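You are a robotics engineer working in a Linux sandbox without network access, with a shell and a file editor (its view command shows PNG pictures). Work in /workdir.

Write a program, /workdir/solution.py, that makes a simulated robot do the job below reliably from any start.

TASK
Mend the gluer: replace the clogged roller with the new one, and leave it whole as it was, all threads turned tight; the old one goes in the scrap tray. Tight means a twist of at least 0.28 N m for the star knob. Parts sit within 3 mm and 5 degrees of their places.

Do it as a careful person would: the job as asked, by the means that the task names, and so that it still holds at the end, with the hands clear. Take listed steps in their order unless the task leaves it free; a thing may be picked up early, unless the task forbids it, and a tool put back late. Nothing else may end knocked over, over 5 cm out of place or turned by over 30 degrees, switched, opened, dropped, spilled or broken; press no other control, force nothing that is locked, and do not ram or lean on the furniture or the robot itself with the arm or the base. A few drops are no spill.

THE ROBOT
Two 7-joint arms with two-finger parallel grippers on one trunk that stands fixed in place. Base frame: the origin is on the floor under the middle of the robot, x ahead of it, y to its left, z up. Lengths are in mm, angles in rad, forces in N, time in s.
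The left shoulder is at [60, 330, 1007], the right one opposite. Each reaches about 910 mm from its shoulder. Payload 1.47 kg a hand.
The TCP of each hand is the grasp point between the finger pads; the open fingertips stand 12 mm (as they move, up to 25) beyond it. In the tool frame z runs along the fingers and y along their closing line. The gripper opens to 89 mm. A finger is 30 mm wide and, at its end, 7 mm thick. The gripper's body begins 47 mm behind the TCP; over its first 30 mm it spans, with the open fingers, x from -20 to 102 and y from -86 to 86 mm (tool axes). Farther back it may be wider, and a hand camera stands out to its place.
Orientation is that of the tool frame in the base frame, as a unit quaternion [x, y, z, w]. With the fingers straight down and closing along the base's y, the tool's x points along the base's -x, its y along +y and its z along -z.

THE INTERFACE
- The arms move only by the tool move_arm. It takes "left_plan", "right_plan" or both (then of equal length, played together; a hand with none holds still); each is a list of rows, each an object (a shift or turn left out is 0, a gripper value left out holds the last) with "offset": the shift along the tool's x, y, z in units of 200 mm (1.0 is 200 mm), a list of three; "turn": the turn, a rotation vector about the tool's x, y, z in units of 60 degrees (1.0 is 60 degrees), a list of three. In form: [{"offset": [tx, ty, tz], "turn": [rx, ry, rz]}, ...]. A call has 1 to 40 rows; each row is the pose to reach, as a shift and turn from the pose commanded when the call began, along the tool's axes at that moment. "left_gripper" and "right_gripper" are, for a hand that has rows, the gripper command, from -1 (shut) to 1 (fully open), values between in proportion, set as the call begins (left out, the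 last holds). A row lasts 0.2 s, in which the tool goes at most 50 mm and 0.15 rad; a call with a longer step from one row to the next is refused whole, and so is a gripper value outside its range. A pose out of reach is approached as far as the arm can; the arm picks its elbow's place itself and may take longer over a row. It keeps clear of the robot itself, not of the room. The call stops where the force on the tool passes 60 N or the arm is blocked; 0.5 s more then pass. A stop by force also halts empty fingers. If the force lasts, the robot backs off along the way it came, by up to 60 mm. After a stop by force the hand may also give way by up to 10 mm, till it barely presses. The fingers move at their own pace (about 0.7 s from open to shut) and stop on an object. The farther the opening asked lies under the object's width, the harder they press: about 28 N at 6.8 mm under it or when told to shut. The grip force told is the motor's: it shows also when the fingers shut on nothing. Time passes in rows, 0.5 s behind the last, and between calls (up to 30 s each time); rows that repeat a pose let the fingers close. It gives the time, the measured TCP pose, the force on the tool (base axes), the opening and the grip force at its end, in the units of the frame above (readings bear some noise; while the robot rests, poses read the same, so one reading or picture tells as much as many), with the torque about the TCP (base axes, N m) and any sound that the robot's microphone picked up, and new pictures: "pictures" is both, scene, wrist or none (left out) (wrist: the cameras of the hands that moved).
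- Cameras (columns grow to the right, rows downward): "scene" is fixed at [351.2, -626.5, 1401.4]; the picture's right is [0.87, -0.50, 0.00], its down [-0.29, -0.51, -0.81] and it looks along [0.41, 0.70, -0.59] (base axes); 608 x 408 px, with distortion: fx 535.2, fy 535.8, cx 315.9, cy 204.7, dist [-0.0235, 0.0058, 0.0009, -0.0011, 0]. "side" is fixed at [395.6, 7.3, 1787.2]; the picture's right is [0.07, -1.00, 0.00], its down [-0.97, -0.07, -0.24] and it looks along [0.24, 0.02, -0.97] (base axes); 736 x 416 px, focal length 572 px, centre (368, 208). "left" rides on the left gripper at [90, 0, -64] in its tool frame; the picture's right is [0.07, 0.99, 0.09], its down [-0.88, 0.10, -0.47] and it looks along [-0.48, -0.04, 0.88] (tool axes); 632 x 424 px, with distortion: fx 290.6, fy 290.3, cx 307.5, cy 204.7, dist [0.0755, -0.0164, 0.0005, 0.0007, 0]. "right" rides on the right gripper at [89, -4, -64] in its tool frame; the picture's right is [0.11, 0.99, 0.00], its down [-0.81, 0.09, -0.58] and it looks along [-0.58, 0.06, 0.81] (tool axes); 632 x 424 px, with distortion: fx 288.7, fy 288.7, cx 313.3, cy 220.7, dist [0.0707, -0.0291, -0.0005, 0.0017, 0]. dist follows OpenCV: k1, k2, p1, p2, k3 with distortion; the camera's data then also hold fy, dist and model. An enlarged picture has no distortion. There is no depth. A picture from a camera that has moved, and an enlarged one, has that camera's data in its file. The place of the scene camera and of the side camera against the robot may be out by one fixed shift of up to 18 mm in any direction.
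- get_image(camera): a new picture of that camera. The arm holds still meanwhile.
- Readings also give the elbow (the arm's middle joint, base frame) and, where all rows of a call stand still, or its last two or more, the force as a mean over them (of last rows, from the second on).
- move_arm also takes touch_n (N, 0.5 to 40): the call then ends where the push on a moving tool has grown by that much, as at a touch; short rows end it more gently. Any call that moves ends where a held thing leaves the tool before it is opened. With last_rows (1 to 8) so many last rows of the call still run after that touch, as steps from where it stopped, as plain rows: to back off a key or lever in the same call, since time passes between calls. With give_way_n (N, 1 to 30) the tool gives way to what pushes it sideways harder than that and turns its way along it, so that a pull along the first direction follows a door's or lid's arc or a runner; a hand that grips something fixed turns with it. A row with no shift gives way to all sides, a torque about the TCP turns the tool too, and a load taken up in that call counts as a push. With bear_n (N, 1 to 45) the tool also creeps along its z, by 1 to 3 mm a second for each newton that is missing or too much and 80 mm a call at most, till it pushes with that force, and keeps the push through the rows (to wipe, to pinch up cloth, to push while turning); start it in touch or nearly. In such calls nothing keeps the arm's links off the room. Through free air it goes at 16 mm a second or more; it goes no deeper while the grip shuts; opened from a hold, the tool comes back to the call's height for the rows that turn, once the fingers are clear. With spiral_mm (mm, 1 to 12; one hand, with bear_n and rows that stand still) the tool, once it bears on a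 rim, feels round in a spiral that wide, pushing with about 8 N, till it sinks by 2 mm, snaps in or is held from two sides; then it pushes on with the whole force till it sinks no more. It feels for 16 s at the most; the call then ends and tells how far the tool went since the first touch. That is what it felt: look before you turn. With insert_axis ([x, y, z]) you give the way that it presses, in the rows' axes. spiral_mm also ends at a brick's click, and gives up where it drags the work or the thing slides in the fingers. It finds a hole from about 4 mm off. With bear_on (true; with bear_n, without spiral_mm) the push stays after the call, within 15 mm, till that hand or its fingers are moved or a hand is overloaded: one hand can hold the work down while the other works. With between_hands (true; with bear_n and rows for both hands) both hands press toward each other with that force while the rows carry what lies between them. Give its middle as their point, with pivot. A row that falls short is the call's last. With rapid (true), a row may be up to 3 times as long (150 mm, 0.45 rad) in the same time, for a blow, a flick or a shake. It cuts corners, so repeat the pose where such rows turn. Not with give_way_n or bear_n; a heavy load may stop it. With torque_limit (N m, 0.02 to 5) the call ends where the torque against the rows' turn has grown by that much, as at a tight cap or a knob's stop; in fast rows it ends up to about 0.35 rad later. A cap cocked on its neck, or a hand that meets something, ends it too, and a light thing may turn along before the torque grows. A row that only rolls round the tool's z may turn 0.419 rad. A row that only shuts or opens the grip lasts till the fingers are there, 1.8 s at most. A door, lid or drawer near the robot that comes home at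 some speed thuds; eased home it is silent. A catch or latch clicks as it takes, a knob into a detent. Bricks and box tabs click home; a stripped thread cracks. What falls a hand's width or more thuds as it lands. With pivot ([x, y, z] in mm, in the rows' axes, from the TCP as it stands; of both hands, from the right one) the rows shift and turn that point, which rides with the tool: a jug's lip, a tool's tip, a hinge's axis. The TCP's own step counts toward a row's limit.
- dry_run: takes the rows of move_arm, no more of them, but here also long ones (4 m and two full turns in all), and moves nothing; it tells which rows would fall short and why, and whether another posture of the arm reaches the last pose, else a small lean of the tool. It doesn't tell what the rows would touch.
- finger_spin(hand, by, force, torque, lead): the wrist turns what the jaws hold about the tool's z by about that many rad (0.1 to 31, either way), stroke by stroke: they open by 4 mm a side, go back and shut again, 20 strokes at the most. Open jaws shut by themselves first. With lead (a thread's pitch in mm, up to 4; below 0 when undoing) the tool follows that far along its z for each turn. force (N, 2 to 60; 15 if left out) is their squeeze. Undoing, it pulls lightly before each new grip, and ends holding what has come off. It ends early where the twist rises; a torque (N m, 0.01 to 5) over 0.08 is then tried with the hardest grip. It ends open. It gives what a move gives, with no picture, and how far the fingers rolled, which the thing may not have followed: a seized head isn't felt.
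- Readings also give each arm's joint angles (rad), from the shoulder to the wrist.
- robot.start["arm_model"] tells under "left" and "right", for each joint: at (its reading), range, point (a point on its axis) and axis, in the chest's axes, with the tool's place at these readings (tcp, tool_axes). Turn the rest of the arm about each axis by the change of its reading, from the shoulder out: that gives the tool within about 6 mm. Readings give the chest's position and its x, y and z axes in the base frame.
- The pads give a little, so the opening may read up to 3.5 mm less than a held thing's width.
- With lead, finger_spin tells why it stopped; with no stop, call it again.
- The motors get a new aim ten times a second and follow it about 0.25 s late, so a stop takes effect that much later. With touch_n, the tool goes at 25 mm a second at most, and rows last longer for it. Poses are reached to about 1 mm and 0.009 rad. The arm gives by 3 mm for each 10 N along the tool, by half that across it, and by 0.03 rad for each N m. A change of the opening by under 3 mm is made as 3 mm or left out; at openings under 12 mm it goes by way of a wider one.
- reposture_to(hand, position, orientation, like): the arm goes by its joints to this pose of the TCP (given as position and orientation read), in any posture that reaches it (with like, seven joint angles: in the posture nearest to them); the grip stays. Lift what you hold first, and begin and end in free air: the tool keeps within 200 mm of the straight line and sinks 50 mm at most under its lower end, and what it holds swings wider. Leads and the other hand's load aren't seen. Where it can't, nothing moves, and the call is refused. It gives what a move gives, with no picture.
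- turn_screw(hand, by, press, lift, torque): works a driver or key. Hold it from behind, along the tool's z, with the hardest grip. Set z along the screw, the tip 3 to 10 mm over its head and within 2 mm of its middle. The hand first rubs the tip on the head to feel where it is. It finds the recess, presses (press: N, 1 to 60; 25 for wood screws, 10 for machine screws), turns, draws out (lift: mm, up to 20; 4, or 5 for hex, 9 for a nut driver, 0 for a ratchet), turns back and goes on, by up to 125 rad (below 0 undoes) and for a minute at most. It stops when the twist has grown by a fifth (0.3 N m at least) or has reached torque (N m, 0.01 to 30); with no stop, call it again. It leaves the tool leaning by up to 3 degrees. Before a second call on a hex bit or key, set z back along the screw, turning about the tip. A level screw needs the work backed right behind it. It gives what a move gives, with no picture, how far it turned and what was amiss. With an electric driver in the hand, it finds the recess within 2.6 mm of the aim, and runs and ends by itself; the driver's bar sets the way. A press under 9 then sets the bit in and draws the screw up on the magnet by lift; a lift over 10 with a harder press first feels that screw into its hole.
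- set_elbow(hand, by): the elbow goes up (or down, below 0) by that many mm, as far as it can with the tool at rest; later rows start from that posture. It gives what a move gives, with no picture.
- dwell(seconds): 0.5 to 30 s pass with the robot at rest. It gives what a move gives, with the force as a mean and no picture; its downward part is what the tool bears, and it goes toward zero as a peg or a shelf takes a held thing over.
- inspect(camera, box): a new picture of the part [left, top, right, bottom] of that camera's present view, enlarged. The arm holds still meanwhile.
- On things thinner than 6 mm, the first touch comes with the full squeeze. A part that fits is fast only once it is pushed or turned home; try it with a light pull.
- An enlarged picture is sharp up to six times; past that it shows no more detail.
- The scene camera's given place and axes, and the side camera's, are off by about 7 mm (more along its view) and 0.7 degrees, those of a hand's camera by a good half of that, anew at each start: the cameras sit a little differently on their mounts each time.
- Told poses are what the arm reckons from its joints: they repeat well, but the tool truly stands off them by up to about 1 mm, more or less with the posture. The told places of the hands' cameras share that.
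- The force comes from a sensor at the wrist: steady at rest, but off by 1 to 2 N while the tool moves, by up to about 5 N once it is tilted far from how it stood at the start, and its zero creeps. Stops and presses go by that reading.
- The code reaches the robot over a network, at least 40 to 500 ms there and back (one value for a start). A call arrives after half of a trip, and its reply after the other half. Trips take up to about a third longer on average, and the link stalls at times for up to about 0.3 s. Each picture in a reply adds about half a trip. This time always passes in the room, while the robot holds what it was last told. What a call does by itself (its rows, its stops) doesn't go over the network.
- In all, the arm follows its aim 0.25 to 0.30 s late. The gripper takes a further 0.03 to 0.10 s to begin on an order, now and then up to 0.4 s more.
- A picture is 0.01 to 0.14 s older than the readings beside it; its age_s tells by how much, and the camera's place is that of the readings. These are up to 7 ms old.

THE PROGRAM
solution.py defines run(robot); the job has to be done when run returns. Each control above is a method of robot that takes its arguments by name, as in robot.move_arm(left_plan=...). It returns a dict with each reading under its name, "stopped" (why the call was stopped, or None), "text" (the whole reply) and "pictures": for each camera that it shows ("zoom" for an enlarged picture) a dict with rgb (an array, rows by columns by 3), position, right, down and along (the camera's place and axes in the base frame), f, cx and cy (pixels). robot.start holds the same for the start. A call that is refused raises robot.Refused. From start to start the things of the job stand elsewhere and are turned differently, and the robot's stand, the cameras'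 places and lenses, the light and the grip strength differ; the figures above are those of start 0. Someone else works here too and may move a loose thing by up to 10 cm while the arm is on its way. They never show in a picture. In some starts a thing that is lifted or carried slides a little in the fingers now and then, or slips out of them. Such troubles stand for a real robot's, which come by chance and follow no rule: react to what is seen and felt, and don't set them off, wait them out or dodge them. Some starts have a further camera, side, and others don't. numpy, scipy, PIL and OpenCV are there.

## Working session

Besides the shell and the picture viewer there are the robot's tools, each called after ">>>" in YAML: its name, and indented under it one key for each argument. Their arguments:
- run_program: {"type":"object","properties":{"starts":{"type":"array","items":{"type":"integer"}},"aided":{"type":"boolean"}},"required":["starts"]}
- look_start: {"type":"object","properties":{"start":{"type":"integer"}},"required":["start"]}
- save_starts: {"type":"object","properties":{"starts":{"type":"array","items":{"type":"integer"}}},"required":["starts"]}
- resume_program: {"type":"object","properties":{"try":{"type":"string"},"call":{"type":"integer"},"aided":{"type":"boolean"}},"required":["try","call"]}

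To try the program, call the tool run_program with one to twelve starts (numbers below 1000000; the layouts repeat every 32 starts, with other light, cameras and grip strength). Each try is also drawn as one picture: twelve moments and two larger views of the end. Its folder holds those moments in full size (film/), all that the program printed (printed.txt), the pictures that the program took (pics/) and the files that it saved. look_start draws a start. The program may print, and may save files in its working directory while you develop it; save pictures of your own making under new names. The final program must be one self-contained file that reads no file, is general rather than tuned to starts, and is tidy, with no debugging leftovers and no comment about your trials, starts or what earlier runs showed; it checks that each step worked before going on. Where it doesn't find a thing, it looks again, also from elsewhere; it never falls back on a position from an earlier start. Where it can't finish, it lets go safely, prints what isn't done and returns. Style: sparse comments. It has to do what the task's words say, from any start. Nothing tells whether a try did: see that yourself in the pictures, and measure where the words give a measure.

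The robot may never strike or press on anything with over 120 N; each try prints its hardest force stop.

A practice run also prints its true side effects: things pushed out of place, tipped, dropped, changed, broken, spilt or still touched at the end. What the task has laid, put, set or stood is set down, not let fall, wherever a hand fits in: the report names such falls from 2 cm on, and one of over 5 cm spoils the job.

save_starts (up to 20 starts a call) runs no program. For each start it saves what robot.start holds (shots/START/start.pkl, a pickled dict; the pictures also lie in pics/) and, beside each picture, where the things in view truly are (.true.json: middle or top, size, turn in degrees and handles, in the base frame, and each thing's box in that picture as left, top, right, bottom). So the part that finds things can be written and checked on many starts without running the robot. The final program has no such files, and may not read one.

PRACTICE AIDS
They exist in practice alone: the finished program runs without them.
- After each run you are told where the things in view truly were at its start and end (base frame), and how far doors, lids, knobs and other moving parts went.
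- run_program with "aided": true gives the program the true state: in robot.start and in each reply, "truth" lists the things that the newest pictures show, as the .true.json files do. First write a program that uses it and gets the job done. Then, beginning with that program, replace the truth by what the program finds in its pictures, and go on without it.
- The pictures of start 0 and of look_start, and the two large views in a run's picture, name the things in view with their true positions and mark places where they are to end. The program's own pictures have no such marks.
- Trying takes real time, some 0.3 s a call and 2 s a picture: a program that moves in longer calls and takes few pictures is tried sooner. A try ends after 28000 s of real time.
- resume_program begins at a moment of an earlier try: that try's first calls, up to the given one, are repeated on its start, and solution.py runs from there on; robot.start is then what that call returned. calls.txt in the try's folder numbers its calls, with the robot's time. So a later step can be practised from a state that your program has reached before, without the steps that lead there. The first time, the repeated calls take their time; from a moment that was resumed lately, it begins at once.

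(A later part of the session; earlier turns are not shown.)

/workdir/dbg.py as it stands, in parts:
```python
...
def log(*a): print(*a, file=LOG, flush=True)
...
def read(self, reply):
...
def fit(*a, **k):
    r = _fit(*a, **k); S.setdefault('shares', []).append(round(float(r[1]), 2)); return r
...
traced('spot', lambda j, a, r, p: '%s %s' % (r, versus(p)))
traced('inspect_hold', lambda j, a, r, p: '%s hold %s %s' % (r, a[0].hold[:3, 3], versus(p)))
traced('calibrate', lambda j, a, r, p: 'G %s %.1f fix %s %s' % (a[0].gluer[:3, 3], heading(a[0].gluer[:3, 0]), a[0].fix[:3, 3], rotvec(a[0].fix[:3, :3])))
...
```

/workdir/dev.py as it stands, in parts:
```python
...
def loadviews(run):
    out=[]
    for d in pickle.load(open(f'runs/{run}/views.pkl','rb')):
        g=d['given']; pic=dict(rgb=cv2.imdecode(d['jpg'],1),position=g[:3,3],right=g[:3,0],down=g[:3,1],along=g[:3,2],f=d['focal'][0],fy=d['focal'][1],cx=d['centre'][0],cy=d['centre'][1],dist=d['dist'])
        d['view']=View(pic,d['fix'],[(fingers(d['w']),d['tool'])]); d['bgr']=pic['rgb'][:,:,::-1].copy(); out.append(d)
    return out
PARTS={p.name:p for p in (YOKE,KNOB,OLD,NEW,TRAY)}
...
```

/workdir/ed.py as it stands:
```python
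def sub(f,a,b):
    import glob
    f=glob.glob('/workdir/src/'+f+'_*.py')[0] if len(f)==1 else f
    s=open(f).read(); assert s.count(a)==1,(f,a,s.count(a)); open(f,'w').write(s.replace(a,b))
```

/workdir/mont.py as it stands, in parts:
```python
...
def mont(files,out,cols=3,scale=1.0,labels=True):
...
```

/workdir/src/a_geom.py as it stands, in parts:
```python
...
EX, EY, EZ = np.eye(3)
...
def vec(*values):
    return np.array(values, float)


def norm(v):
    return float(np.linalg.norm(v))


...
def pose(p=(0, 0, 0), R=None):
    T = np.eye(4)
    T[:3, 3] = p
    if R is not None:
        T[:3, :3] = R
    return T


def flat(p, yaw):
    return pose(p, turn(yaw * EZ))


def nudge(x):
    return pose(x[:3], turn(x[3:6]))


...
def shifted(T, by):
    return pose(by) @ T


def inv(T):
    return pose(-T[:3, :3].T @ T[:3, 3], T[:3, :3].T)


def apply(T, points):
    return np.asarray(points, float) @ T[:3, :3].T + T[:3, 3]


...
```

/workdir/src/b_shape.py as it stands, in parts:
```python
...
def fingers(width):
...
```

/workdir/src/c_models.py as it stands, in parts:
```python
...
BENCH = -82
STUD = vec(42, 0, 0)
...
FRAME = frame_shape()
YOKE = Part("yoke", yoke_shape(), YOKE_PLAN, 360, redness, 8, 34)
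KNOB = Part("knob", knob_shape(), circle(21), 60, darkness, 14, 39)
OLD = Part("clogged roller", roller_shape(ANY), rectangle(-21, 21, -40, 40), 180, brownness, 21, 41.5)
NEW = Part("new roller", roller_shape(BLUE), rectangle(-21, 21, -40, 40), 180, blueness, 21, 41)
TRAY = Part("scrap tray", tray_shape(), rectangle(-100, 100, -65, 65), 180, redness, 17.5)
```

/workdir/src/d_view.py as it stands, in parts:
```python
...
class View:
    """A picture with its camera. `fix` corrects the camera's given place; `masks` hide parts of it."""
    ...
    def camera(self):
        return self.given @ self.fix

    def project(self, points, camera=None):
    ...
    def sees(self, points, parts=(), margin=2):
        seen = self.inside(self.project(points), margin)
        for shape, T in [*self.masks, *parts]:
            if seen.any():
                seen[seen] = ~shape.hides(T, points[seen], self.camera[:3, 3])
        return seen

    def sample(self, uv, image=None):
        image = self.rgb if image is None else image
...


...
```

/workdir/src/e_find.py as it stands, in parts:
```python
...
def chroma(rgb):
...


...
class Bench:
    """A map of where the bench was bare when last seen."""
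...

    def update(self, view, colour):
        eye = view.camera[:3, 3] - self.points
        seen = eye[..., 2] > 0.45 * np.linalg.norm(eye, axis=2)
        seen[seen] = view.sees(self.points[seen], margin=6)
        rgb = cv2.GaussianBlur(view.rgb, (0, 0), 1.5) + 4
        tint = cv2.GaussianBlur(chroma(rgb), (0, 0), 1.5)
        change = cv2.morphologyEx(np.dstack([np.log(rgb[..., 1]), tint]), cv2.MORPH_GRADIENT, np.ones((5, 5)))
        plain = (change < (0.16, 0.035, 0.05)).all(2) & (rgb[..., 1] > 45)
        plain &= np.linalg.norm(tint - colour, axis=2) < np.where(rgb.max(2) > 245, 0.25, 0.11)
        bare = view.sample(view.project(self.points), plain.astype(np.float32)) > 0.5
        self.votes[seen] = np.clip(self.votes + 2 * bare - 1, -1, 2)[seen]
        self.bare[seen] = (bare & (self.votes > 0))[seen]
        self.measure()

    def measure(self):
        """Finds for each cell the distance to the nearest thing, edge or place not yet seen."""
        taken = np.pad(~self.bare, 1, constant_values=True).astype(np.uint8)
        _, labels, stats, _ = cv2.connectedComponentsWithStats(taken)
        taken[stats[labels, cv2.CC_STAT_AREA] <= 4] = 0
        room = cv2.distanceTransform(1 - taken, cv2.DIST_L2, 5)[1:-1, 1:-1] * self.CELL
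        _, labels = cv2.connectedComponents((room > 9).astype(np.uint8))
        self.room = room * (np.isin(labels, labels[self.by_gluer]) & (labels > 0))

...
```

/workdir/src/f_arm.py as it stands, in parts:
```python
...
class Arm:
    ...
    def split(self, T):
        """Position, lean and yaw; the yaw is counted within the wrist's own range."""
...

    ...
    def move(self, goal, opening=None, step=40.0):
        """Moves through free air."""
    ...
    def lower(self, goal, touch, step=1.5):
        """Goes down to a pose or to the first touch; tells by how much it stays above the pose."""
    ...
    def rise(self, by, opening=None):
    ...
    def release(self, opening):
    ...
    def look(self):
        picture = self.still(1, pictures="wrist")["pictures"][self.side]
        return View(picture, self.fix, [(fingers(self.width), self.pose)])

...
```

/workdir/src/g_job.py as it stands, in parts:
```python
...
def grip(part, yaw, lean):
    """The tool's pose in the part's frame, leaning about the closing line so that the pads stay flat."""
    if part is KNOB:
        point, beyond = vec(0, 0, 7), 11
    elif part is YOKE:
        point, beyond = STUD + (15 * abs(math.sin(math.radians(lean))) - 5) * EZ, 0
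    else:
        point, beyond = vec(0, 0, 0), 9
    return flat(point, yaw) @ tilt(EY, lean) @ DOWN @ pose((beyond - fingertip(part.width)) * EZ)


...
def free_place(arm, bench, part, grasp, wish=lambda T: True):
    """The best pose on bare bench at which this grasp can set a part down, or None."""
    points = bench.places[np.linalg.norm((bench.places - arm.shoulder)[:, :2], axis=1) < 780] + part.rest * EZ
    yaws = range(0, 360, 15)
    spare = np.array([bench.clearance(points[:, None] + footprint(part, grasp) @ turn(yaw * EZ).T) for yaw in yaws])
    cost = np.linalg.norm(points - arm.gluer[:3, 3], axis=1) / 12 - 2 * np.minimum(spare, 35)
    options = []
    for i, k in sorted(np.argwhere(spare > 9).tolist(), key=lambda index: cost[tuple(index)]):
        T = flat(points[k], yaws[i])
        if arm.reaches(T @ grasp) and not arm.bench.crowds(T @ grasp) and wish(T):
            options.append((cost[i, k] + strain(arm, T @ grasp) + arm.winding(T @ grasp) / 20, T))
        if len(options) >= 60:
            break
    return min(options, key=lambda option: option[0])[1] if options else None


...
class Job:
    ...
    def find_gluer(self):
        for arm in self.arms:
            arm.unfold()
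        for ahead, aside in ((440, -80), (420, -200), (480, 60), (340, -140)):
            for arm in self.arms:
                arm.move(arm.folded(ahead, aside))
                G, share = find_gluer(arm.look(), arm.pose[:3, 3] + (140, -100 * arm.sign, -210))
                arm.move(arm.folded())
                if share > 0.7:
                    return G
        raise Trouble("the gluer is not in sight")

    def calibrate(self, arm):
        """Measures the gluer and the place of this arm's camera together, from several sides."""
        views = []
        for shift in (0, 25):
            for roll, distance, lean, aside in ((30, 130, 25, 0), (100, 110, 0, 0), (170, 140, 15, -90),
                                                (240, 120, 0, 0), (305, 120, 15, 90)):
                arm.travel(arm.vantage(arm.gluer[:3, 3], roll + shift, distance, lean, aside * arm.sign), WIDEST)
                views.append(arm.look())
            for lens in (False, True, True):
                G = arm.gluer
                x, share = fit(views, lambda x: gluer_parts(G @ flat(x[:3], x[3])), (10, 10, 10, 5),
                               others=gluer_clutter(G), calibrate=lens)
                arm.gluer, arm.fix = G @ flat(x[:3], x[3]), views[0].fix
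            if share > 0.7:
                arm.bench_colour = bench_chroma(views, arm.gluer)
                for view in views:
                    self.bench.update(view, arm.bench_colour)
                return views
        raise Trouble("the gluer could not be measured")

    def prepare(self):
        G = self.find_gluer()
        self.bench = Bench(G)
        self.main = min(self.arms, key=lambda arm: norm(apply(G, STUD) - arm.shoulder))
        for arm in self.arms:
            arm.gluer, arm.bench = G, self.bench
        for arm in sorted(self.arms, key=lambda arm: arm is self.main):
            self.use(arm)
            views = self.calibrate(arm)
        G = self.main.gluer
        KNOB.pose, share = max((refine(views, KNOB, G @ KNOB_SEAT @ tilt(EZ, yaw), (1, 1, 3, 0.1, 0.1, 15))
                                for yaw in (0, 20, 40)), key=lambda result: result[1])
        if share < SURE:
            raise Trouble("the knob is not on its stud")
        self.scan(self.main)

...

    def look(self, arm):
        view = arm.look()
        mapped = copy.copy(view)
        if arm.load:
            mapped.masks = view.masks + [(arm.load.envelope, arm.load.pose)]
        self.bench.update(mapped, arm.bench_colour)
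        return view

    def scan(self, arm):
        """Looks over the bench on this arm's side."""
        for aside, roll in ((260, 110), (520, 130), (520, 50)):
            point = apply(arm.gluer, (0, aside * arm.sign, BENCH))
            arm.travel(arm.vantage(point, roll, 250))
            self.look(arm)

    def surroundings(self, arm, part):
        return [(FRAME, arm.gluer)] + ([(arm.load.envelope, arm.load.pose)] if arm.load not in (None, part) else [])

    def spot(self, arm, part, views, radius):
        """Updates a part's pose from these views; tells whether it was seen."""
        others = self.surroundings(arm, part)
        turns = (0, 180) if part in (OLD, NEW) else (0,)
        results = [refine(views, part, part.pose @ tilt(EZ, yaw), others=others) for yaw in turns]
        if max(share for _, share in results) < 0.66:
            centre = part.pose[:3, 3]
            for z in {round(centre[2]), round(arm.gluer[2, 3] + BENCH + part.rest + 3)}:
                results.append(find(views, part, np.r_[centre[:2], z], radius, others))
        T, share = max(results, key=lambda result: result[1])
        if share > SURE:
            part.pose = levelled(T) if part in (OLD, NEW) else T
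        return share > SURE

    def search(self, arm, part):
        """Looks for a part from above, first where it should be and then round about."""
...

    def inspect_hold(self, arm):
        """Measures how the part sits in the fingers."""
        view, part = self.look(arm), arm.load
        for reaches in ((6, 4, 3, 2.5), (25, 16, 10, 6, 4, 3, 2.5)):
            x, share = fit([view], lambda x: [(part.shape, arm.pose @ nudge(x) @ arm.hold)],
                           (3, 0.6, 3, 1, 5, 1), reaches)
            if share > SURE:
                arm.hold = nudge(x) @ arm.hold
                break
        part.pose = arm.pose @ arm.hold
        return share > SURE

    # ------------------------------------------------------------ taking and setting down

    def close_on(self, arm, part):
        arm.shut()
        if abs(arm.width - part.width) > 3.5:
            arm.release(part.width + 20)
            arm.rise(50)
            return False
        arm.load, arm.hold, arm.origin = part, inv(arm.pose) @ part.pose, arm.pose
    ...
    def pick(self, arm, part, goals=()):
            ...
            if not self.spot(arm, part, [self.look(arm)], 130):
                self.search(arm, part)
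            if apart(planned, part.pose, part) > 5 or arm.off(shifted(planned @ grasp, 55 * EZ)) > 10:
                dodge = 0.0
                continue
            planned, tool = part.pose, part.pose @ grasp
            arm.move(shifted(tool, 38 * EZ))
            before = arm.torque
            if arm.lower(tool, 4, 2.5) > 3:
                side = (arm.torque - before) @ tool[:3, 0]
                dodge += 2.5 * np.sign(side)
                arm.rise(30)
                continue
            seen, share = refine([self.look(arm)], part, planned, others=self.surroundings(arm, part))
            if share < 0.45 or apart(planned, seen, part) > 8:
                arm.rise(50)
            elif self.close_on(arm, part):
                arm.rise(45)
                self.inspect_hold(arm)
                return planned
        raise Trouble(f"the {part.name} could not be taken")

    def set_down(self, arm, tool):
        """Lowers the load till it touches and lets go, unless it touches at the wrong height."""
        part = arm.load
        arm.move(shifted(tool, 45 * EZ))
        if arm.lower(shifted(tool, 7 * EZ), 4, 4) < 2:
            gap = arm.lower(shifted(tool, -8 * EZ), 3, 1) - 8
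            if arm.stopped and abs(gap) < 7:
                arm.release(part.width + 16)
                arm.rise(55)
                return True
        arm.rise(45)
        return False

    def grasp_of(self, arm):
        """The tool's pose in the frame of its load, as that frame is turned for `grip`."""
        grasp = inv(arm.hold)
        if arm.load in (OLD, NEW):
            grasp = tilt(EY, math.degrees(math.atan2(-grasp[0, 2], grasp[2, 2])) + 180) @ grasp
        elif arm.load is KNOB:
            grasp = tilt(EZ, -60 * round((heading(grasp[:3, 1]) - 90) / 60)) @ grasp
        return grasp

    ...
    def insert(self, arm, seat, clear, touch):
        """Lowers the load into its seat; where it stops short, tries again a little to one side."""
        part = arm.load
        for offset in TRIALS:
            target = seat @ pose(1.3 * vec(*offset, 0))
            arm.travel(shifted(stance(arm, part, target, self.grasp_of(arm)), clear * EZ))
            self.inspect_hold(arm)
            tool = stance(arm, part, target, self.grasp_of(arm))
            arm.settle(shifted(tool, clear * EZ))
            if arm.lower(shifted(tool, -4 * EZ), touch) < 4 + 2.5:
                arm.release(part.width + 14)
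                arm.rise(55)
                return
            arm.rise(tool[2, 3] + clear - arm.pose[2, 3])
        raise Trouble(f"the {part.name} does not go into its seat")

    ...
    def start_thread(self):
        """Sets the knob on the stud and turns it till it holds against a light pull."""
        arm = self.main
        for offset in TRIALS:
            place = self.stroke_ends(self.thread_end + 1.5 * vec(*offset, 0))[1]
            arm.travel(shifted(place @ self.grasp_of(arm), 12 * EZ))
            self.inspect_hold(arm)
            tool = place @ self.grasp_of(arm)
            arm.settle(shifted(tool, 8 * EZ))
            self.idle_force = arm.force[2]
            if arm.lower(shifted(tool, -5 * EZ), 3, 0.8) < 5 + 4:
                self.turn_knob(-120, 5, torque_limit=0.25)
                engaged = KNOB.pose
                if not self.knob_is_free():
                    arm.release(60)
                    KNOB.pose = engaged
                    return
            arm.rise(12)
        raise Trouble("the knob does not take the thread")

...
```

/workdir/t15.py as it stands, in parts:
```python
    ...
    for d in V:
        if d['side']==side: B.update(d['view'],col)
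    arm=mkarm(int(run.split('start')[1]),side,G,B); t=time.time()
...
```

View /workdir/v/a.png

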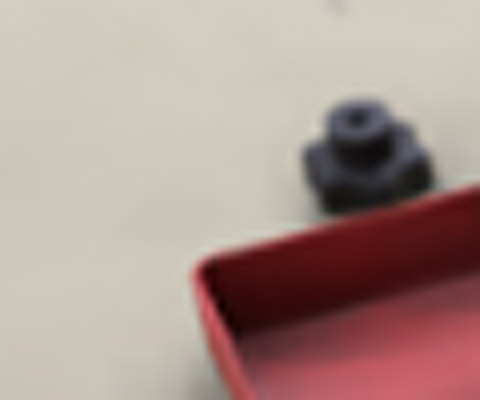

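```bash
cd /workdir && python3 - <<'E'
from ed import sub
s=open('src/e_find.py').read()
a=s.index('    def update(self, view, colour):'); b=s.index('    def measure(')
s=s[:a]+'''    def in_sight(self, view):
        eye = view.camera[:3, 3] - self.points
        seen = eye[..., 2] > 0.45 * np.linalg.norm(eye, axis=2)
        seen[seen] = view.sees(self.points[seen], margin=6)
        return seen

    def survey(self, view, colour):
        """Counts as bare what has the bench's colour and no edges."""
        rgb, seen = cv2.GaussianBlur(view.rgb, (0, 0), 1.5) + 4, self.in_sight(view)
        tint = cv2.GaussianBlur(chroma(rgb), (0, 0), 1.5)
        change = cv2.morphologyEx(np.dstack([np.log(rgb[..., 1]), tint]), cv2.MORPH_GRADIENT, np.ones((5, 5)))
        plain = (change < (0.16, 0.035, 0.05)).all(2) & (rgb[..., 1] > 45)
        plain &= np.linalg.norm(tint - colour, axis=2) < np.where(rgb.max(2) > 245, 0.25, 0.11)
        bare = view.sample(view.project(self.points), plain.astype(np.float32)) > 0.5
        self.votes[seen] = np.clip(self.votes + 2 * bare - 1, -1, 2)[seen]
        self.bare[seen] = (bare & (self.votes > 0))[seen]
        self.measure()

    def notice(self, view, colour):
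        """Marks things of quite another colour; unlike edges, these can't be the hand's shadow."""
        rgb = view.sample(view.project(self.points), cv2.GaussianBlur(view.rgb, (0, 0), 2)) + 4
        odd = (np.linalg.norm(chroma(rgb) - colour, axis=2) > 0.3) | (rgb[..., 1] < 30)
        self.bare[odd & self.in_sight(view)] = False
        self.measure()

'''+s[b:]
open('src/e_find.py','w').write(s)
sub('g','''                for view in views:
                    self.bench.update(view, arm.bench_colour)
''','')
sub('g','''        self.bench = Bench(G)
''','')
sub('g','''            arm.gluer, arm.bench = G, self.bench
''','''            arm.gluer = G
''')
sub('g','''        G = self.main.gluer
        KNOB.pose''','''        G = self.main.gluer
        self.bench = self.left.bench = self.right.bench = Bench(G)
        for view in views:
            self.bench.survey(view, self.main.bench_colour)
        KNOB.pose''')
s=open('src/g_job.py').read()
a=s.index('    def look(self, arm):'); b=s.index('    def scan(')
s=s[:a]+s[b:]
s=s.replace('''            self.look(arm)

    def surroundings''','''            self.bench.survey(arm.look(), arm.bench_colour)

    def surroundings''')
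a=s.index('    def surroundings('); b=s.index('    def spot(')
s=s[:a]+s[b:]
s=s.replace('self.surroundings(arm, part)','[(FRAME, arm.gluer)]')
a=s.index('    def inspect_hold('); b=s.index('    # ------------------------------------------------------------ taking')
s=s[:a]+'''    def inspect_hold(self, arm):
        """Measures how the part sits in the fingers, in which it may have slid."""
        view, part = arm.look(), arm.load
        near = copy.copy(view)
        near.masks = view.masks[:1]
        down = arm.pose[:3, :3].T @ -EZ * (1, 0, 1)
        x, share = max((fit([near], lambda x: [(part.shape, arm.pose @ nudge(x) @ arm.hold)], (4, 0.6, 8, 1, 5, 1),
                            reaches, start=np.r_[slide * down, 0, 0, 0])
                        for slide, reaches in [(0, (25, 16, 10, 6, 4, 3)), *((s, (7, 5, 3, 3)) for s in range(-5, 16, 3))]),
                       key=lambda result: result[1] - 0.003 * norm(result[0]))
        if share > 0.5:
            arm.hold = nudge(x) @ arm.hold
        part.pose = arm.pose @ arm.hold
        view.masks = near.masks + [(part.envelope, part.pose)]
        return view

'''+s[b:]
a=s.index('    def set_down('); b=s.index('    def grasp_of(')
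s=s[:a]+'''    def is_down(self, arm, place, slack):
        """Whether the load has come down to this place; if it seems not, looks whether it has slid."""
        if arm.load.pose[2, 3] - place[2, 3] > slack:
            self.inspect_hold(arm)
        return arm.load.pose[2, 3] - place[2, 3] <= slack

    def set_down(self, arm, tool):
        """Lowers the load till it touches and lets go, unless it touches at the wrong height."""
        place = tool @ arm.hold
        arm.move(shifted(tool, 45 * EZ))
        arm.lower(shifted(tool, 7 * EZ), 4, 4)
        if not arm.stopped:
            arm.lower(shifted(tool, -9 * EZ), 3, 1)
        if arm.stopped and self.is_down(arm, place, 5):
            arm.release(arm.load.width + 16)
            arm.rise(55)
            return True
        arm.rise(45)
        return False

'''+s[b:]
s=s.replace('self.look(arm)','arm.look()')
open('src/g_job.py','w').write(s)
sub('f','''        return View(picture, self.fix, [(fingers(self.width), self.pose)])''','''        load = [(self.load.envelope, self.load.pose)] if self.load else []
        return View(picture, self.fix, [(fingers(self.width), self.pose), *load])''')
sub('g','''            self.inspect_hold(arm)
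            area =''','''            self.bench.notice(self.inspect_hold(arm), arm.bench_colour)
            area =''')
sub('g','''            self.inspect_hold(arm)
            if not self.spot(arm, TRAY, [arm.look()], 130):''','''            if not self.spot(arm, TRAY, [self.inspect_hold(arm)], 130):''')
sub('g','''            if arm.lower(shifted(tool, -4 * EZ), touch) < 4 + 2.5:
''','''            arm.lower(shifted(tool, -4 * EZ), touch)
            if self.is_down(arm, seat, 2.5):
''')
sub('g','''            if arm.lower(shifted(tool, -5 * EZ), 3, 0.8) < 5 + 4:
''','''            arm.lower(shifted(tool, -5 * EZ), 3, 0.8)
            if self.is_down(arm, place, 4):
''')
sub('g','shifted(place @ self.grasp_of(arm), 12 * EZ)','shifted(place @ self.grasp_of(arm), 16 * EZ)')
sub('g','''    points = bench.places[np.linalg.norm((bench.places - arm.shoulder)[:, :2], axis=1) < 780] + part.rest * EZ
''','''    points = bench.places[np.linalg.norm((bench.places - arm.shoulder)[:, :2], axis=1) < 780]
    points[:, 2] = arm.gluer[2, 3] + BENCH + part.rest
''')
sub('g','''    if part is KNOB:
        point, beyond = vec(0, 0, 7), 11
    elif part is YOKE:
        point, beyond = STUD + (15 * abs(math.sin(math.radians(lean))) - 5) * EZ, 0
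    else:
        point, beyond = vec(0, 0, 0), 9
''','''    dip = 15 * abs(math.sin(math.radians(lean)))
    if part is KNOB:
        point, beyond = vec(0, 0, 7), min(14, 16 - dip)
    elif part is YOKE:
        point, beyond = STUD + (dip - 5.5) * EZ, 0
    else:
        point, beyond = vec(0, 0, 0), 11
''')
sub('g','if arm.lower(tool, 4, 2.5) > 3:','if arm.lower(tool, 4, 2.5) > 4.5:')
sub('/workdir/dbg.py',"'%s hold %s %s' % (r, a[0]","'hold %s %s' % (a[0]")
sub('/workdir/t15.py','B.update','B.survey')
E
cat > t17.py <<'E'
from dev import *
NAMES = {'yoke': 'bearing yoke', 'knob': 'star knob', 'clogged roller': 'clogged roller', 'new roller': 'roller', 'scrap tray': 'scrap tray'}
def tpose(d,part):
    t=d['truth'].get(NAMES[part.name])
    if t is None: return None
    U=flat(t['centre'],t['yaw']+(90 if part in (YOKE,OLD,NEW) else 0))
    return U@pose((0,5,0)) if part in (OLD,NEW) else U
class A: pass
if __name__=='__main__':
  for run in sys.argv[1:]:
    o=[]
    for d in loadviews(run):
        if 'inspect_hold' not in d['who']: continue
        a=A(); a.look=lambda:d['view']; a.load=PARTS[d['load']]; a.pose=d['tool']; a.hold=d['hold']; t=time.time()
        Job.inspect_hold(None,a); U=tpose(d,a.load)
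        if U is not None: o.append('%s%.1f'%(d['load'][0],norm((a.load.pose-U)[:3,3])))
    print(run,*o,'%.2fs'%(time.time()-t))
E
python3 t17.py 021_start{3,4,13,17,25}; ./build.sh
```

```text
021_start3 k0.5 k1.3 y1.3 y1.3 y0.7 y1.7 y1.1 c1.8 c1.2 n0.9 n1.6 y1.0 y1.0 k1.1 k0.9 0.06s
021_start4 k1.0 k1.2 k1.0 k0.4 k0.1 k0.7 k0.5 k0.6 0.05s
021_start13 k1.1 k0.8 y0.3 y0.9 y1.8 c0.5 c0.7 n0.7 n0.9 y1.2 y0.7 k1.6 k1.4 0.05s
021_start17 k1.8 k1.2 y1.4 y1.3 c0.5 c1.1 n2.7 n1.2 y1.6 y2.3 k0.7 k1.7 0.05s
021_start25 k0.7 k0.8 y1.0 y1.1 c2.6 c1.2 n1.4 n1.0 n1.0 n0.5 y1.5 y1.5 k0.8 k0.6 0.05s
1426 lines
```

>>> run_program:
  starts: [4,5,6,7,8,9,10,11,12,14,15,16]
  aided: true

```text
start 4: the program ran to its end; ended at 948 s after 379 calls; force stops 0; side effects: none; picture: runs/022_start4/film.png
truly, at the start (base frame, mm): roller middle [742.0, -137.0, 768.0], turned -60.0 degrees; bearing yoke middle [620.0, 174.0, 818.0], turned -84.0 degrees; star knob middle [662.0, 179.0, 840.0], turned -84.0 degrees; clogged roller middle [600.0, 167.0, 802.0], turned -84.0 degrees; cem scrap top [600.0, 486.0, 740.0], turned -91.0 degrees; scrap tray middle [600.0, 486.0, 754.0], turned -91.0 degrees
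truly, at the end (base frame, mm): roller middle [600.0, 167.0, 802.0], turned -84.0 degrees; bearing yoke middle [621.0, 175.0, 818.0], turned -84.0 degrees; star knob middle [662.0, 179.0, 840.0], turned -151.0 degrees; clogged roller middle [601.0, 481.0, 761.0], turned -91.0 degrees; cem scrap top [600.0, 486.0, 740.0], turned -91.0 degrees; scrap tray middle [600.0, 486.0, 754.0], turned -91.0 degrees
The knob is tight at 0.45 N m.
The gluer is mended.

start 5: the program ran to its end; ended at 919 s after 364 calls; force stops 0; side effects: none; picture: runs/022_start5/film.png
truly, at the start (base frame, mm): roller middle [760.0, -207.0, 771.0], turned 48.0 degrees; bearing yoke middle [647.0, 83.0, 825.0], turned -87.0 degrees; star knob middle [689.0, 86.0, 847.0], turned 11.0 degrees; clogged roller middle [627.0, 77.0, 809.0], turned -87.0 degrees; cem scrap top [741.0, 303.0, 747.0], turned -62.0 degrees
truly, at the end (base frame, mm): roller middle [627.0, 77.0, 809.0], turned -87.0 degrees; bearing yoke middle [648.0, 83.0, 825.0], turned -87.0 degrees; star knob middle [689.0, 86.0, 847.0], turned -161.0 degrees; clogged roller middle [743.0, 300.0, 768.0], turned -61.0 degrees; cem scrap top [741.0, 303.0, 747.0], turned -62.0 degrees; scrap tray middle [741.0, 303.0, 760.0], turned -62.0 degrees
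The knob is tight at 0.45 N m.
The gluer is mended.

start 6: the program ran to its end; ended at 785 s after 349 calls; force stops 0; side effects: none; picture: runs/022_start6/film.png
truly, at the start (base frame, mm): roller middle [627.0, -195.0, 768.0], turned -170.0 degrees; bearing yoke middle [645.0, 143.0, 821.0], turned -87.0 degrees; star knob middle [687.0, 145.0, 845.0], turned 77.0 degrees; clogged roller middle [624.0, 137.0, 805.0], turned -87.0 degrees; cem scrap top [664.0, 374.0, 743.0], turned -69.0 degrees; roller cradle middle [649.0, -199.0, 757.0], turned -104.0 degrees
truly, at the end (base frame, mm): roller middle [624.0, 136.0, 805.0], turned -87.0 degrees; bearing yoke middle [646.0, 142.0, 821.0], turned -87.0 degrees; star knob middle [687.0, 145.0, 843.0], turned -161.0 degrees; clogged roller middle [665.0, 369.0, 764.0], turned -69.0 degrees; cem scrap top [664.0, 374.0, 743.0], turned -69.0 degrees; scrap tray middle [664.0, 374.0, 757.0], turned -69.0 degrees; roller cradle middle [649.0, -199.0, 757.0], turned -104.0 degrees
The knob is tight at 0.48 N m.
The gluer is mended.

start 7: the program ran to its end; ended at 896 s after 361 calls; force stops 0; side effects: none; picture: runs/022_start7/film.png
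truly, at the start (base frame, mm): roller middle [582.0, -174.0, 769.0], turned 154.0 degrees; bearing yoke middle [638.0, 108.0, 823.0], turned -93.0 degrees; star knob middle [680.0, 106.0, 846.0], turned -138.0 degrees; clogged roller middle [617.0, 104.0, 807.0], turned -93.0 degrees; cem scrap top [667.0, 398.0, 745.0], turned -85.0 degrees; scrap tray middle [667.0, 398.0, 758.0], turned -85.0 degrees; roller cradle middle [587.0, -183.0, 759.0], turned -61.0 degrees
truly, at the end (base frame, mm): roller middle [618.0, 106.0, 806.0], turned -93.0 degrees; bearing yoke middle [639.0, 109.0, 823.0], turned -93.0 degrees; star knob middle [680.0, 106.0, 845.0], turned 24.0 degrees; clogged roller middle [669.0, 394.0, 766.0], turned -84.0 degrees; cem scrap top [667.0, 399.0, 745.0], turned -85.0 degrees; scrap tray middle [667.0, 399.0, 758.0], turned -85.0 degrees; roller cradle middle [587.0, -183.0, 759.0], turned -61.0 degrees
The knob is tight at 0.43 N m.
The gluer is mended.

start 8: the program ran to its end; ended at 383 s after 163 calls; force stops 0; side effects: none; picture: runs/022_start8/film.png
truly, at the start (base frame, mm): roller middle [699.0, -88.0, 759.0], turned -47.0 degrees; bearing yoke middle [605.0, 138.0, 813.0], turned -87.0 degrees; star knob middle [647.0, 140.0, 836.0], turned -11.0 degrees; clogged roller middle [585.0, 132.0, 797.0], turned -87.0 degrees; cem scrap top [669.0, 358.0, 735.0], turned -102.0 degrees; scrap tray middle [669.0, 358.0, 748.0], turned -102.0 degrees
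truly, at the end (base frame, mm): roller middle [699.0, -88.0, 759.0], turned -47.0 degrees; bearing yoke middle [566.0, 617.0, 739.0], turned -45.0 degrees; star knob middle [518.0, 373.0, 745.0], turned 76.0 degrees; clogged roller middle [585.0, 132.0, 797.0], turned -87.0 degrees; cem scrap top [669.0, 358.0, 735.0], turned -102.0 degrees; scrap tray middle [669.0, 358.0, 748.0], turned -102.0 degrees
Stopped: the scrap tray is not in sight. Not done: scrap the clogged roller, fit the new roller, put the yoke back, turn the knob tight, check the gluer.

start 9: the program ran to its end; ended at 827 s after 353 calls; force stops 0; side effects: none; picture: runs/022_start9/film.png
truly, at the start (base frame, mm): roller middle [659.0, -281.0, 763.0], turned -147.0 degrees; bearing yoke middle [627.0, -23.0, 817.0], turned -95.0 degrees; star knob middle [668.0, -27.0, 840.0], turned -125.0 degrees; clogged roller middle [605.0, -26.0, 801.0], turned -95.0 degrees; cem scrap top [683.0, 249.0, 739.0], turned -128.0 degrees; roller cradle middle [641.0, -286.0, 753.0], turned -82.0 degrees; scrap tray middle [683.0, 249.0, 752.0], turned -128.0 degrees
truly, at the end (base frame, mm): roller middle [605.0, -25.0, 801.0], turned -95.0 degrees; bearing yoke middle [627.0, -23.0, 817.0], turned -95.0 degrees; star knob middle [668.0, -27.0, 839.0], turned -171.0 degrees; clogged roller middle [679.0, 246.0, 760.0], turned -128.0 degrees; cem scrap top [683.0, 249.0, 739.0], turned -128.0 degrees; roller cradle middle [641.0, -286.0, 753.0], turned -82.0 degrees; scrap tray middle [683.0, 249.0, 752.0], turned -128.0 degrees
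The knob is tight at 0.47 N m.
The gluer is mended.

start 10: the program ran to its end; ended at 464 s after 191 calls; force stops 0; side effects: none; picture: runs/022_start10/film.png
truly, at the start (base frame, mm): roller middle [768.0, -181.0, 775.0], turned 9.0 degrees; bearing yoke middle [637.0, 92.0, 829.0], turned -88.0 degrees; star knob middle [679.0, 93.0, 852.0], turned 142.0 degrees; clogged roller middle [617.0, 86.0, 813.0], turned -88.0 degrees; cem scrap top [603.0, 342.0, 751.0], turned -100.0 degrees; scrap tray middle [603.0, 342.0, 765.0], turned -100.0 degrees
truly, at the end (base frame, mm): roller middle [768.0, -181.0, 775.0], turned 9.0 degrees; bearing yoke middle [613.0, 587.0, 755.0], turned -31.0 degrees; star knob middle [750.0, 248.0, 761.0], turned 0.0 degrees; clogged roller middle [609.0, 87.0, 823.0], turned -80.0 degrees; cem scrap top [603.0, 342.0, 751.0], turned -100.0 degrees; scrap tray middle [603.0, 342.0, 765.0], turned -100.0 degrees
Stopped: the clogged roller is not in sight. Not done: scrap the clogged roller, fit the new roller, put the yoke back, turn the knob tight, check the gluer.

start 11: the program ran to its end; ended at 869 s after 374 calls; force stops 0; side effects: none; picture: runs/022_start11/film.png
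truly, at the start (base frame, mm): roller middle [663.0, -267.0, 764.0], turned 160.0 degrees; bearing yoke middle [637.0, 63.0, 818.0], turned -90.0 degrees; star knob middle [679.0, 63.0, 840.0], turned -90.0 degrees; clogged roller middle [616.0, 58.0, 802.0], turned -90.0 degrees; cem scrap top [647.0, 279.0, 740.0], turned -88.0 degrees; scrap tray middle [647.0, 279.0, 754.0], turned -88.0 degrees
truly, at the end (base frame, mm): roller middle [616.0, 58.0, 802.0], turned -90.0 degrees; bearing yoke middle [637.0, 63.0, 818.0], turned -90.0 degrees; star knob middle [679.0, 63.0, 840.0], turned -163.0 degrees; clogged roller middle [646.0, 273.0, 761.0], turned -88.0 degrees; cem scrap top [647.0, 279.0, 740.0], turned -88.0 degrees; scrap tray middle [647.0, 279.0, 754.0], turned -88.0 degrees; roller cradle middle [667.0, -282.0, 754.0], turned -108.0 degrees
The knob is tight at 0.45 N m.
The gluer is mended.

start 12: the program ran to its end; ended at 1060 s after 460 calls; force stops 0; side effects: none; picture: runs/022_start12/film.png
truly, at the start (base frame, mm): roller middle [722.0, -222.0, 761.0], turned -160.0 degrees; bearing yoke middle [628.0, 57.0, 815.0], turned -87.0 degrees; star knob middle [670.0, 59.0, 839.0], turned -118.0 degrees; clogged roller middle [607.0, 51.0, 799.0], turned -87.0 degrees; cem scrap top [636.0, 320.0, 737.0], turned -63.0 degrees; scrap tray middle [636.0, 320.0, 750.0], turned -63.0 degrees; roller cradle middle [725.0, -236.0, 751.0], turned -37.0 degrees
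truly, at the end (base frame, mm): roller middle [607.0, 50.0, 799.0], turned -87.0 degrees; bearing yoke middle [662.0, 390.0, 766.0], turned -84.0 degrees; star knob middle [557.0, 519.0, 747.0], turned 90.0 degrees; clogged roller middle [636.0, 311.0, 758.0], turned -62.0 degrees; cem scrap top [630.0, 313.0, 737.0], turned -62.0 degrees; scrap tray middle [630.0, 313.0, 750.0], turned -62.0 degrees; roller cradle middle [726.0, -236.0, 751.0], turned -37.0 degrees
Stopped: the yoke could not be taken. Not done: put the yoke back, turn the knob tight, check the gluer.

start 14: the program ran to its end; ended at 852 s after 369 calls; force stops 0; side effects: none; picture: runs/022_start14/film.png
truly, at the start (base frame, mm): roller middle [775.0, -208.0, 773.0], turned -72.0 degrees; bearing yoke middle [643.0, 16.0, 823.0], turned -89.0 degrees; star knob middle [685.0, 17.0, 845.0], turned 21.0 degrees; clogged roller middle [622.0, 11.0, 807.0], turned -89.0 degrees; cem scrap top [635.0, 258.0, 745.0], turned -100.0 degrees; scrap tray middle [635.0, 258.0, 759.0], turned -100.0 degrees
truly, at the end (base frame, mm): roller middle [623.0, 10.0, 807.0], turned -89.0 degrees; bearing yoke middle [644.0, 16.0, 823.0], turned -89.0 degrees; star knob middle [685.0, 17.0, 845.0], turned 79.0 degrees; clogged roller middle [636.0, 252.0, 766.0], turned -100.0 degrees; cem scrap top [636.0, 258.0, 745.0], turned -100.0 degrees; scrap tray middle [636.0, 258.0, 759.0], turned -100.0 degrees
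The knob is tight at 0.43 N m.
The gluer is mended.

start 15: the program ran to its end; ended at 922 s after 347 calls; force stops 0; side effects: none; picture: runs/022_start15/film.png
truly, at the start (base frame, mm): roller middle [760.0, -367.0, 775.0], turned -43.0 degrees; bearing yoke middle [659.0, -29.0, 829.0], turned -88.0 degrees; star knob middle [701.0, -28.0, 852.0], turned 40.0 degrees; clogged roller middle [639.0, -35.0, 813.0], turned -88.0 degrees; cem scrap top [636.0, 239.0, 751.0], turned -104.0 degrees
truly, at the end (base frame, mm): roller middle [639.0, -34.0, 812.0], turned -89.0 degrees; bearing yoke middle [659.0, -29.0, 829.0], turned -88.0 degrees; star knob middle [701.0, -28.0, 851.0], turned 6.0 degrees; clogged roller middle [634.0, 233.0, 772.0], turned -103.0 degrees; cem scrap top [636.0, 239.0, 751.0], turned -104.0 degrees; roller cradle middle [756.0, -366.0, 765.0], turned -100.0 degrees; scrap tray middle [636.0, 239.0, 764.0], turned -104.0 degrees
The knob is tight at 0.52 N m.
The gluer is mended.

start 16: the program ran to its end; ended at 985 s after 359 calls; force stops 0; side effects: none; picture: runs/022_start16/film.png
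truly, at the start (base frame, mm): roller middle [586.0, -372.0, 773.0], turned 3.0 degrees; bearing yoke middle [623.0, -54.0, 826.0], turned -93.0 degrees; star knob middle [665.0, -56.0, 849.0], turned -135.0 degrees; clogged roller middle [602.0, -57.0, 810.0], turned -93.0 degrees; cem scrap top [613.0, 193.0, 748.0], turned -104.0 degrees; scrap tray middle [613.0, 193.0, 762.0], turned -104.0 degrees
truly, at the end (base frame, mm): roller middle [602.0, -57.0, 810.0], turned -93.0 degrees; bearing yoke middle [623.0, -53.0, 826.0], turned -93.0 degrees; star knob middle [665.0, -56.0, 848.0], turned -177.0 degrees; clogged roller middle [613.0, 187.0, 769.0], turned -103.0 degrees; cem scrap top [613.0, 193.0, 748.0], turned -104.0 degrees; roller cradle middle [579.0, -378.0, 762.0], turned -111.0 degrees; scrap tray middle [613.0, 193.0, 762.0], turned -104.0 degrees
The knob is tight at 0.55 N m.
The gluer is mended.
```

```bash
cd /workdir; cat > D.py <<'E'
import sys,re,glob
for run in sorted(glob.glob('runs/%s_start*'%sys.argv[1]),key=lambda r:int(r.split('start')[1])):
    L=open(run+'/log.txt').read().split('\n'); o=[]; last={}; cnt={}; n=0; fmax=(0,0,'')
    for l in L:
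        m=re.match(r' *(\d+) +[\d.]+ [lr] (\S+)',l)
        if m:
            n=int(m[1]); who=m[2]
            f=[float(x) for x in re.search(r' f \[([^]]*)\]',l)[1].split()]; f=sum(x*x for x in f)**.5
            if 'knob_is_free' not in who: fmax=max(fmax,(round(f),n,who.split('<')[0]))
            for k in ('heard','out of reach','left the tool','blocked'):
                if k in l: o.append('%d:%s:%s'%(n,who,l[l.index(k):][:14]))
            if who.startswith('shut'): last={}
            for k in ('lower<insert','lower<start_thread','lower<pick','look<search','shut<grip_knob'):
                if who.startswith(k): cnt[k]=cnt.get(k,0)+1
            if who.startswith(('lower<pick','lower<grip')) and 'touch' in l: o.append('%d:picktouch'%n)
        m=re.search(r'inspect_hold (.*) hold \[([^]]*)\]',l)
        if m:
            h=[float(x) for x in m[2].split()]
            if m[1] in last and max(abs(a-b) for a,b in zip(h,last[m[1]]))>2: o.append('%d:slide %s %s'%(n,m[1],[round(a-b) for a,b in zip(h,last[m[1]])]))
            last={m[1]:h}
        m=re.search(r'>> (\w+) (\w+).*ERR \[([^]]*)\] (\S+) \(tilt \S+ age 0',l)
        if m and (max(abs(float(x)) for x in m[3].split())>3 or abs(float(m[4]))>3): o.append('%d:ERR %s %s'%(n,m[1][:4],m[2]))
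        elif ' False ' in l: o.append('%d:unseen'%n)
    print(run.split('start')[1],' '.join('%s=%d'%(k.split('<')[1][:6],v) for k,v in sorted(cnt.items())),'F',*fmax,'|','; '.join(o)[:420])
E
python3 D.py 022
```

```text
4 search=8 insert=2 pick=6 start_=1 grip_k=35 F 5 240 travel | 203:travel<insert<put_back:left the tool;; 221:slide new roller [0, 0, 3]; 243:slide yoke [0, 0, 9]; 266:slide knob [1, 0, 3]
5 search=6 insert=2 pick=5 start_=1 grip_k=35 F 4 324 turn_knob | 
6 search=6 insert=2 pick=5 start_=1 grip_k=31 F 6 184 settle | 
7 search=6 insert=3 pick=5 start_=1 grip_k=33 F 7 163 travel | 
8 search=10 pick=1 grip_k=15 F 7 133 look | 133:slide yoke [0, 0, 4]; 144:ERR spot scrap; 148:ERR spot scrap; 152:ERR spot scrap; 156:ERR spot scrap; 160:ERR spot scrap
9 search=6 insert=2 pick=5 start_=1 grip_k=33 F 6 167 set_down | 
10 search=12 pick=2 grip_k=17 F 5 40 turn_knob | 165:travel<lay_in_tray<scrap_old_roller:left the tool;; 171:ERR spot clogged; 175:ERR spot clogged; 179:ERR spot clogged; 183:ERR spot clogged; 187:ERR spot clogged
11 search=6 insert=4 pick=5 start_=1 grip_k=35 F 5 237 travel | 165:ERR spot clogged; 259:slide knob [0, 0, 3]
12 search=106 insert=1 pick=4 grip_k=13 F 4 176 travel | 179:slide new roller [1, 0, 4]; 199:travel<insert<put_back:left the tool;; 205:ERR spot yoke; 209:ERR spot yoke; 214:ERR spot yoke; 218:ERR spot yoke; 221:ERR spot yoke; 227:ERR spot yoke; 231:ERR spot yoke; 234:ERR spot yoke; 240:ERR spot yoke; 244:ERR spot yoke; 248:ERR spot yoke; 253:ERR spot yoke; 256:ERR spot yoke; 261:ERR spot yoke; 265:ERR spot yoke; 270:ERR spot yoke; 274:ERR spot yoke; 277:ERR spot yoke; 282
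14 search=8 insert=2 pick=6 start_=1 grip_k=35 F 6 56 turn_knob | 198:travel<insert<put_back:left the tool;; 258:slide knob [0, 0, 4]
15 search=6 insert=2 pick=5 start_=1 grip_k=32 F 4 275 turn_knob | 227:slide knob [0, 0, 2]
16 search=6 insert=2 pick=5 start_=1 grip_k=33 F 4 309 turn_knob | 
```

```bash
cd /workdir && for s in 4 10 12 14; do echo == $s; grep -B6 -A0 'left the tool' runs/022_start$s/log.txt | sed -E 's/ q( -?[0-9.]+){7}//; s/ +/ /g; s/tq [-0-9. ]*//; s/; the comm.*//; s/at \[.*//' | cut -c1-170; done; cat > t18.py <<'E'
from t17 import *
ims=[]
for s,n in ((4,203),(10,165),(12,199),(14,198),(8,141),(8,143)):
    V=loadviews('022_start%d'%s); d=[d for d in V if d['n']>n][0]; im=d['bgr'].copy(); cv2.putText(im,'%d: %d'%(s,d['n']),(3,14),0,.5,(0,255,255)); ims.append(im)
    print(s,[(k,apply(inv(d['G']),t['centre']).round(),t['yaw'],t['tilt']) for k,t in d['truth'].items()])
mont(ims,'v/a.png',3,0.8)
E
python3 t18.py
```

```text
== 4
198 504.7 r lower<pick<put_back [ 86.7 -318.8 -38.7] r76 l3 s627 w 56.8 f [ 0.1 -0.2 0.4] 
199 505.7 r look<pick<put_back [ 86.8 -318.8 -38.3] r76 l3 s626 w 56.8 f [ 0.1 -0.2 0.3] 
200 507.8 r shut<close_on<pick [ 86.9 -318.7 -38.4] r76 l3 s626 w 40.3 f [ 0.1 -0.1 0.5] 
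201 509.3 r rise<pick<put_back [ 86.3 -318.9 6.6] r76 l3 s629 w 40.3 f [ 0.1 -0.2 -1.5] 
202 510.3 r look<inspect_hold<pick [ 86.6 -318.7 6.8] r76 l3 s629 w 40.3 f [ 0.1 -0.2 -1.3] 
 >> inspect_hold new roller hold [ 0.9 0.4 12. ] 
203 511.8 r travel<insert<put_back [ 86.7 -318.4 36.4] r76 l3 s633 w 0.0 f [ 0.1 -0.2 0.3] stopped in row 1 (right): the held thing left the tool
== 10
160 390.3 l lower<pick<scrap_old_roller [-20.4 0.7 -3. ] r296 l0 s535 w 57.6 f [0.3 0. 0.5] 
161 391.2 l look<pick<scrap_old_roller [-20.4 0.7 -3.1] r296 l0 s535 w 57.6 f [0.1 0.1 0.5] 
162 393.1 l shut<close_on<pick [-20.9 0.1 -2.9] r296 l1 s533 w 42.0 f [0.2 0.1 0.5] 
163 394.6 l rise<pick<scrap_old_roller [-21. 0.7 41.4] r296 l1 s541 w 42.0 f [ 0.1 0.1 -3.4] 
164 395.5 l look<inspect_hold<pick [-21. 0.7 41.1] r296 l1 s541 w 42.0 f [ 0.1 0.1 -3.4] 
 >> inspect_hold clogged roller hold [-0.4 0.1 12.9] 
165 396.8 l travel<lay_in_tray<scrap_old_roller [-20.1 1. 85.8] r296 l0 s552 w 4.8 f [0.2 0.3 0.2] stopped in row 2 (left): the held thing left the tool
== 12
194 444.3 l look<pick<put_back [103.1 477.6 -55.5] r252 l2 s598 w 50.0 f [0.1 0.1 0.1] 
195 446.1 l shut<close_on<pick [103. 477.5 -55.4] r252 l2 s598 w 34.0 f [-0.2 -0.1 0.4] 
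196 447.8 l rise<pick<put_back [102.8 477.8 -9.9] r252 l2 s599 w 34.0 f [ 0.1 -0.2 -1.4] 
197 448.7 l look<inspect_hold<pick [102.8 477.7 -10.1] r252 l2 s599 w 34.0 f [-0. -0.1 -1.5] 
 >> inspect_hold yoke hold [ 0.1 -41.8 18.4] 
198 449.9 l travel<insert<put_back [102.5 477.5 34.7] r252 l2 s604 w 34.0 f [ 0.1 0.3 -1.4] 
199 452.0 l travel<insert<put_back [ 76.2 274.6 56. ] r271 l2 s561 w 0.0 f [ 0. 0.5 -0.4] stopped in row 8 (left): the held thing left the tool
== 14
193 450.4 r lower<pick<put_back [ 127.5 -220.3 -38.4] r83 l6 s622 w 56.8 f [ 0.5 -0.6 0.1] 
194 451.2 r look<pick<put_back [ 127.6 -220.3 -38.1] r83 l6 s622 w 56.8 f [ 0.5 -0.6 0.1] 
195 453.2 r shut<close_on<pick [ 128.1 -220.5 -37.4] r83 l6 s622 w 41.7 f [ 0.5 -0.7 0.1] 
196 454.6 r rise<pick<put_back [ 127.9 -221.2 7.2] r82 l6 s625 w 41.7 f [ 0.5 -0.7 -2.1] 
197 455.4 r look<inspect_hold<pick [ 128. -220.9 7.4] r82 l6 s625 w 41.7 f [ 0.5 -0.6 -1.9] 
 >> inspect_hold new roller hold [ 1.1 -0.2 12.3] 
198 456.9 r travel<insert<put_back [ 127.5 -220.3 85.4] r82 l6 s636 w 0.0 f [ 0.5 -0.9 0.1] stopped in row 3 (right): the held thing left the tool
4 [('roller', array([  89., -323.,  -50.]), -60.0, 15), ('bearing yoke', array([ -6., 524., -74.]), -16.0, 0), ('star knob', array([118., 150., -68.]), 90.0, 0), ('clogged roller', array([ 14., 306., -57.]), -91.0, 0), ('scrap tray', array([ 14., 311., -64.]), -91.0, 0), ('roller cradle', array([  90., -323.,  -64.]), -61.0, 0)]
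10 [('roller', array([ 118., -279.,  -54.]), 9.0, 15), ('bearing yoke', array([ -0., 496., -74.]), -31.0, 0), ('star knob', array([120., 150., -68.]), 0.0, 0), ('clogged roller', array([-28.,  -4.,  -6.]), -80.0, 79), ('scrap tray', array([-22., 251., -64.]), -100.0, 0), ('roller cradle', array([ 133., -284.,  -64.]), -41.0, 0), ('leaflet', array([370.,  -9.,  51.]), -105.0, 0)]
12 [('roller', array([-21.,  -6., -16.]), -87.0, 15), ('bearing yoke', array([ 53., 330., -49.]), -84.0, 18), ('star knob', array([-45., 465., -68.]), 90.0, 0), ('clogged roller', array([ 22., 253., -57.]), -62.0, 9), ('scrap tray', array([ 17., 255., -65.]), -62.0, 0), ('roller cradle', array([  81., -298.,  -64.]), -37.0, 0), ('leaflet', array([327.,  64.,  50.]), -71.0, 0)]
14 [('roller', array([ 131., -224.,  -50.]), -72.0, 105), ('bearing yoke', array([-30., 479., -74.]), -106.0, 0), ('star knob', array([107., 437., -68.]), -60.0, 0), ('clogged roller', array([ -6., 236., -57.]), -100.0, 0), ('scrap tray', array([ -6., 242., -64.]), -100.0, 0), ('roller cradle', array([ 133., -224.,  -64.]), -72.0, 0), ('leaflet', array([304.,  11.,  51.]), -85.0, 0)]
8 [('roller', array([  82., -231.,  -53.]), -47.0, 15), ('bearing yoke', array([-13., 480., -73.]), -45.0, 0), ('star knob', array([-74., 239., -67.]), 76.0, 0), ('clogged roller', array([-20.,  -5., -15.]), -87.0, 0), ('scrap tray', array([ 76., 216., -64.]), -102.0, 0)]
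8 [('roller', array([  82., -231.,  -53.]), -47.0, 15), ('bearing yoke', array([-13., 480., -73.]), -45.0, 0), ('star knob', array([-74., 239., -67.]), 76.0, 0), ('clogged roller', array([-20.,  -5., -15.]), -87.0, 0), ('scrap tray', array([ 76., 216., -64.]), -102.0, 0)]
```

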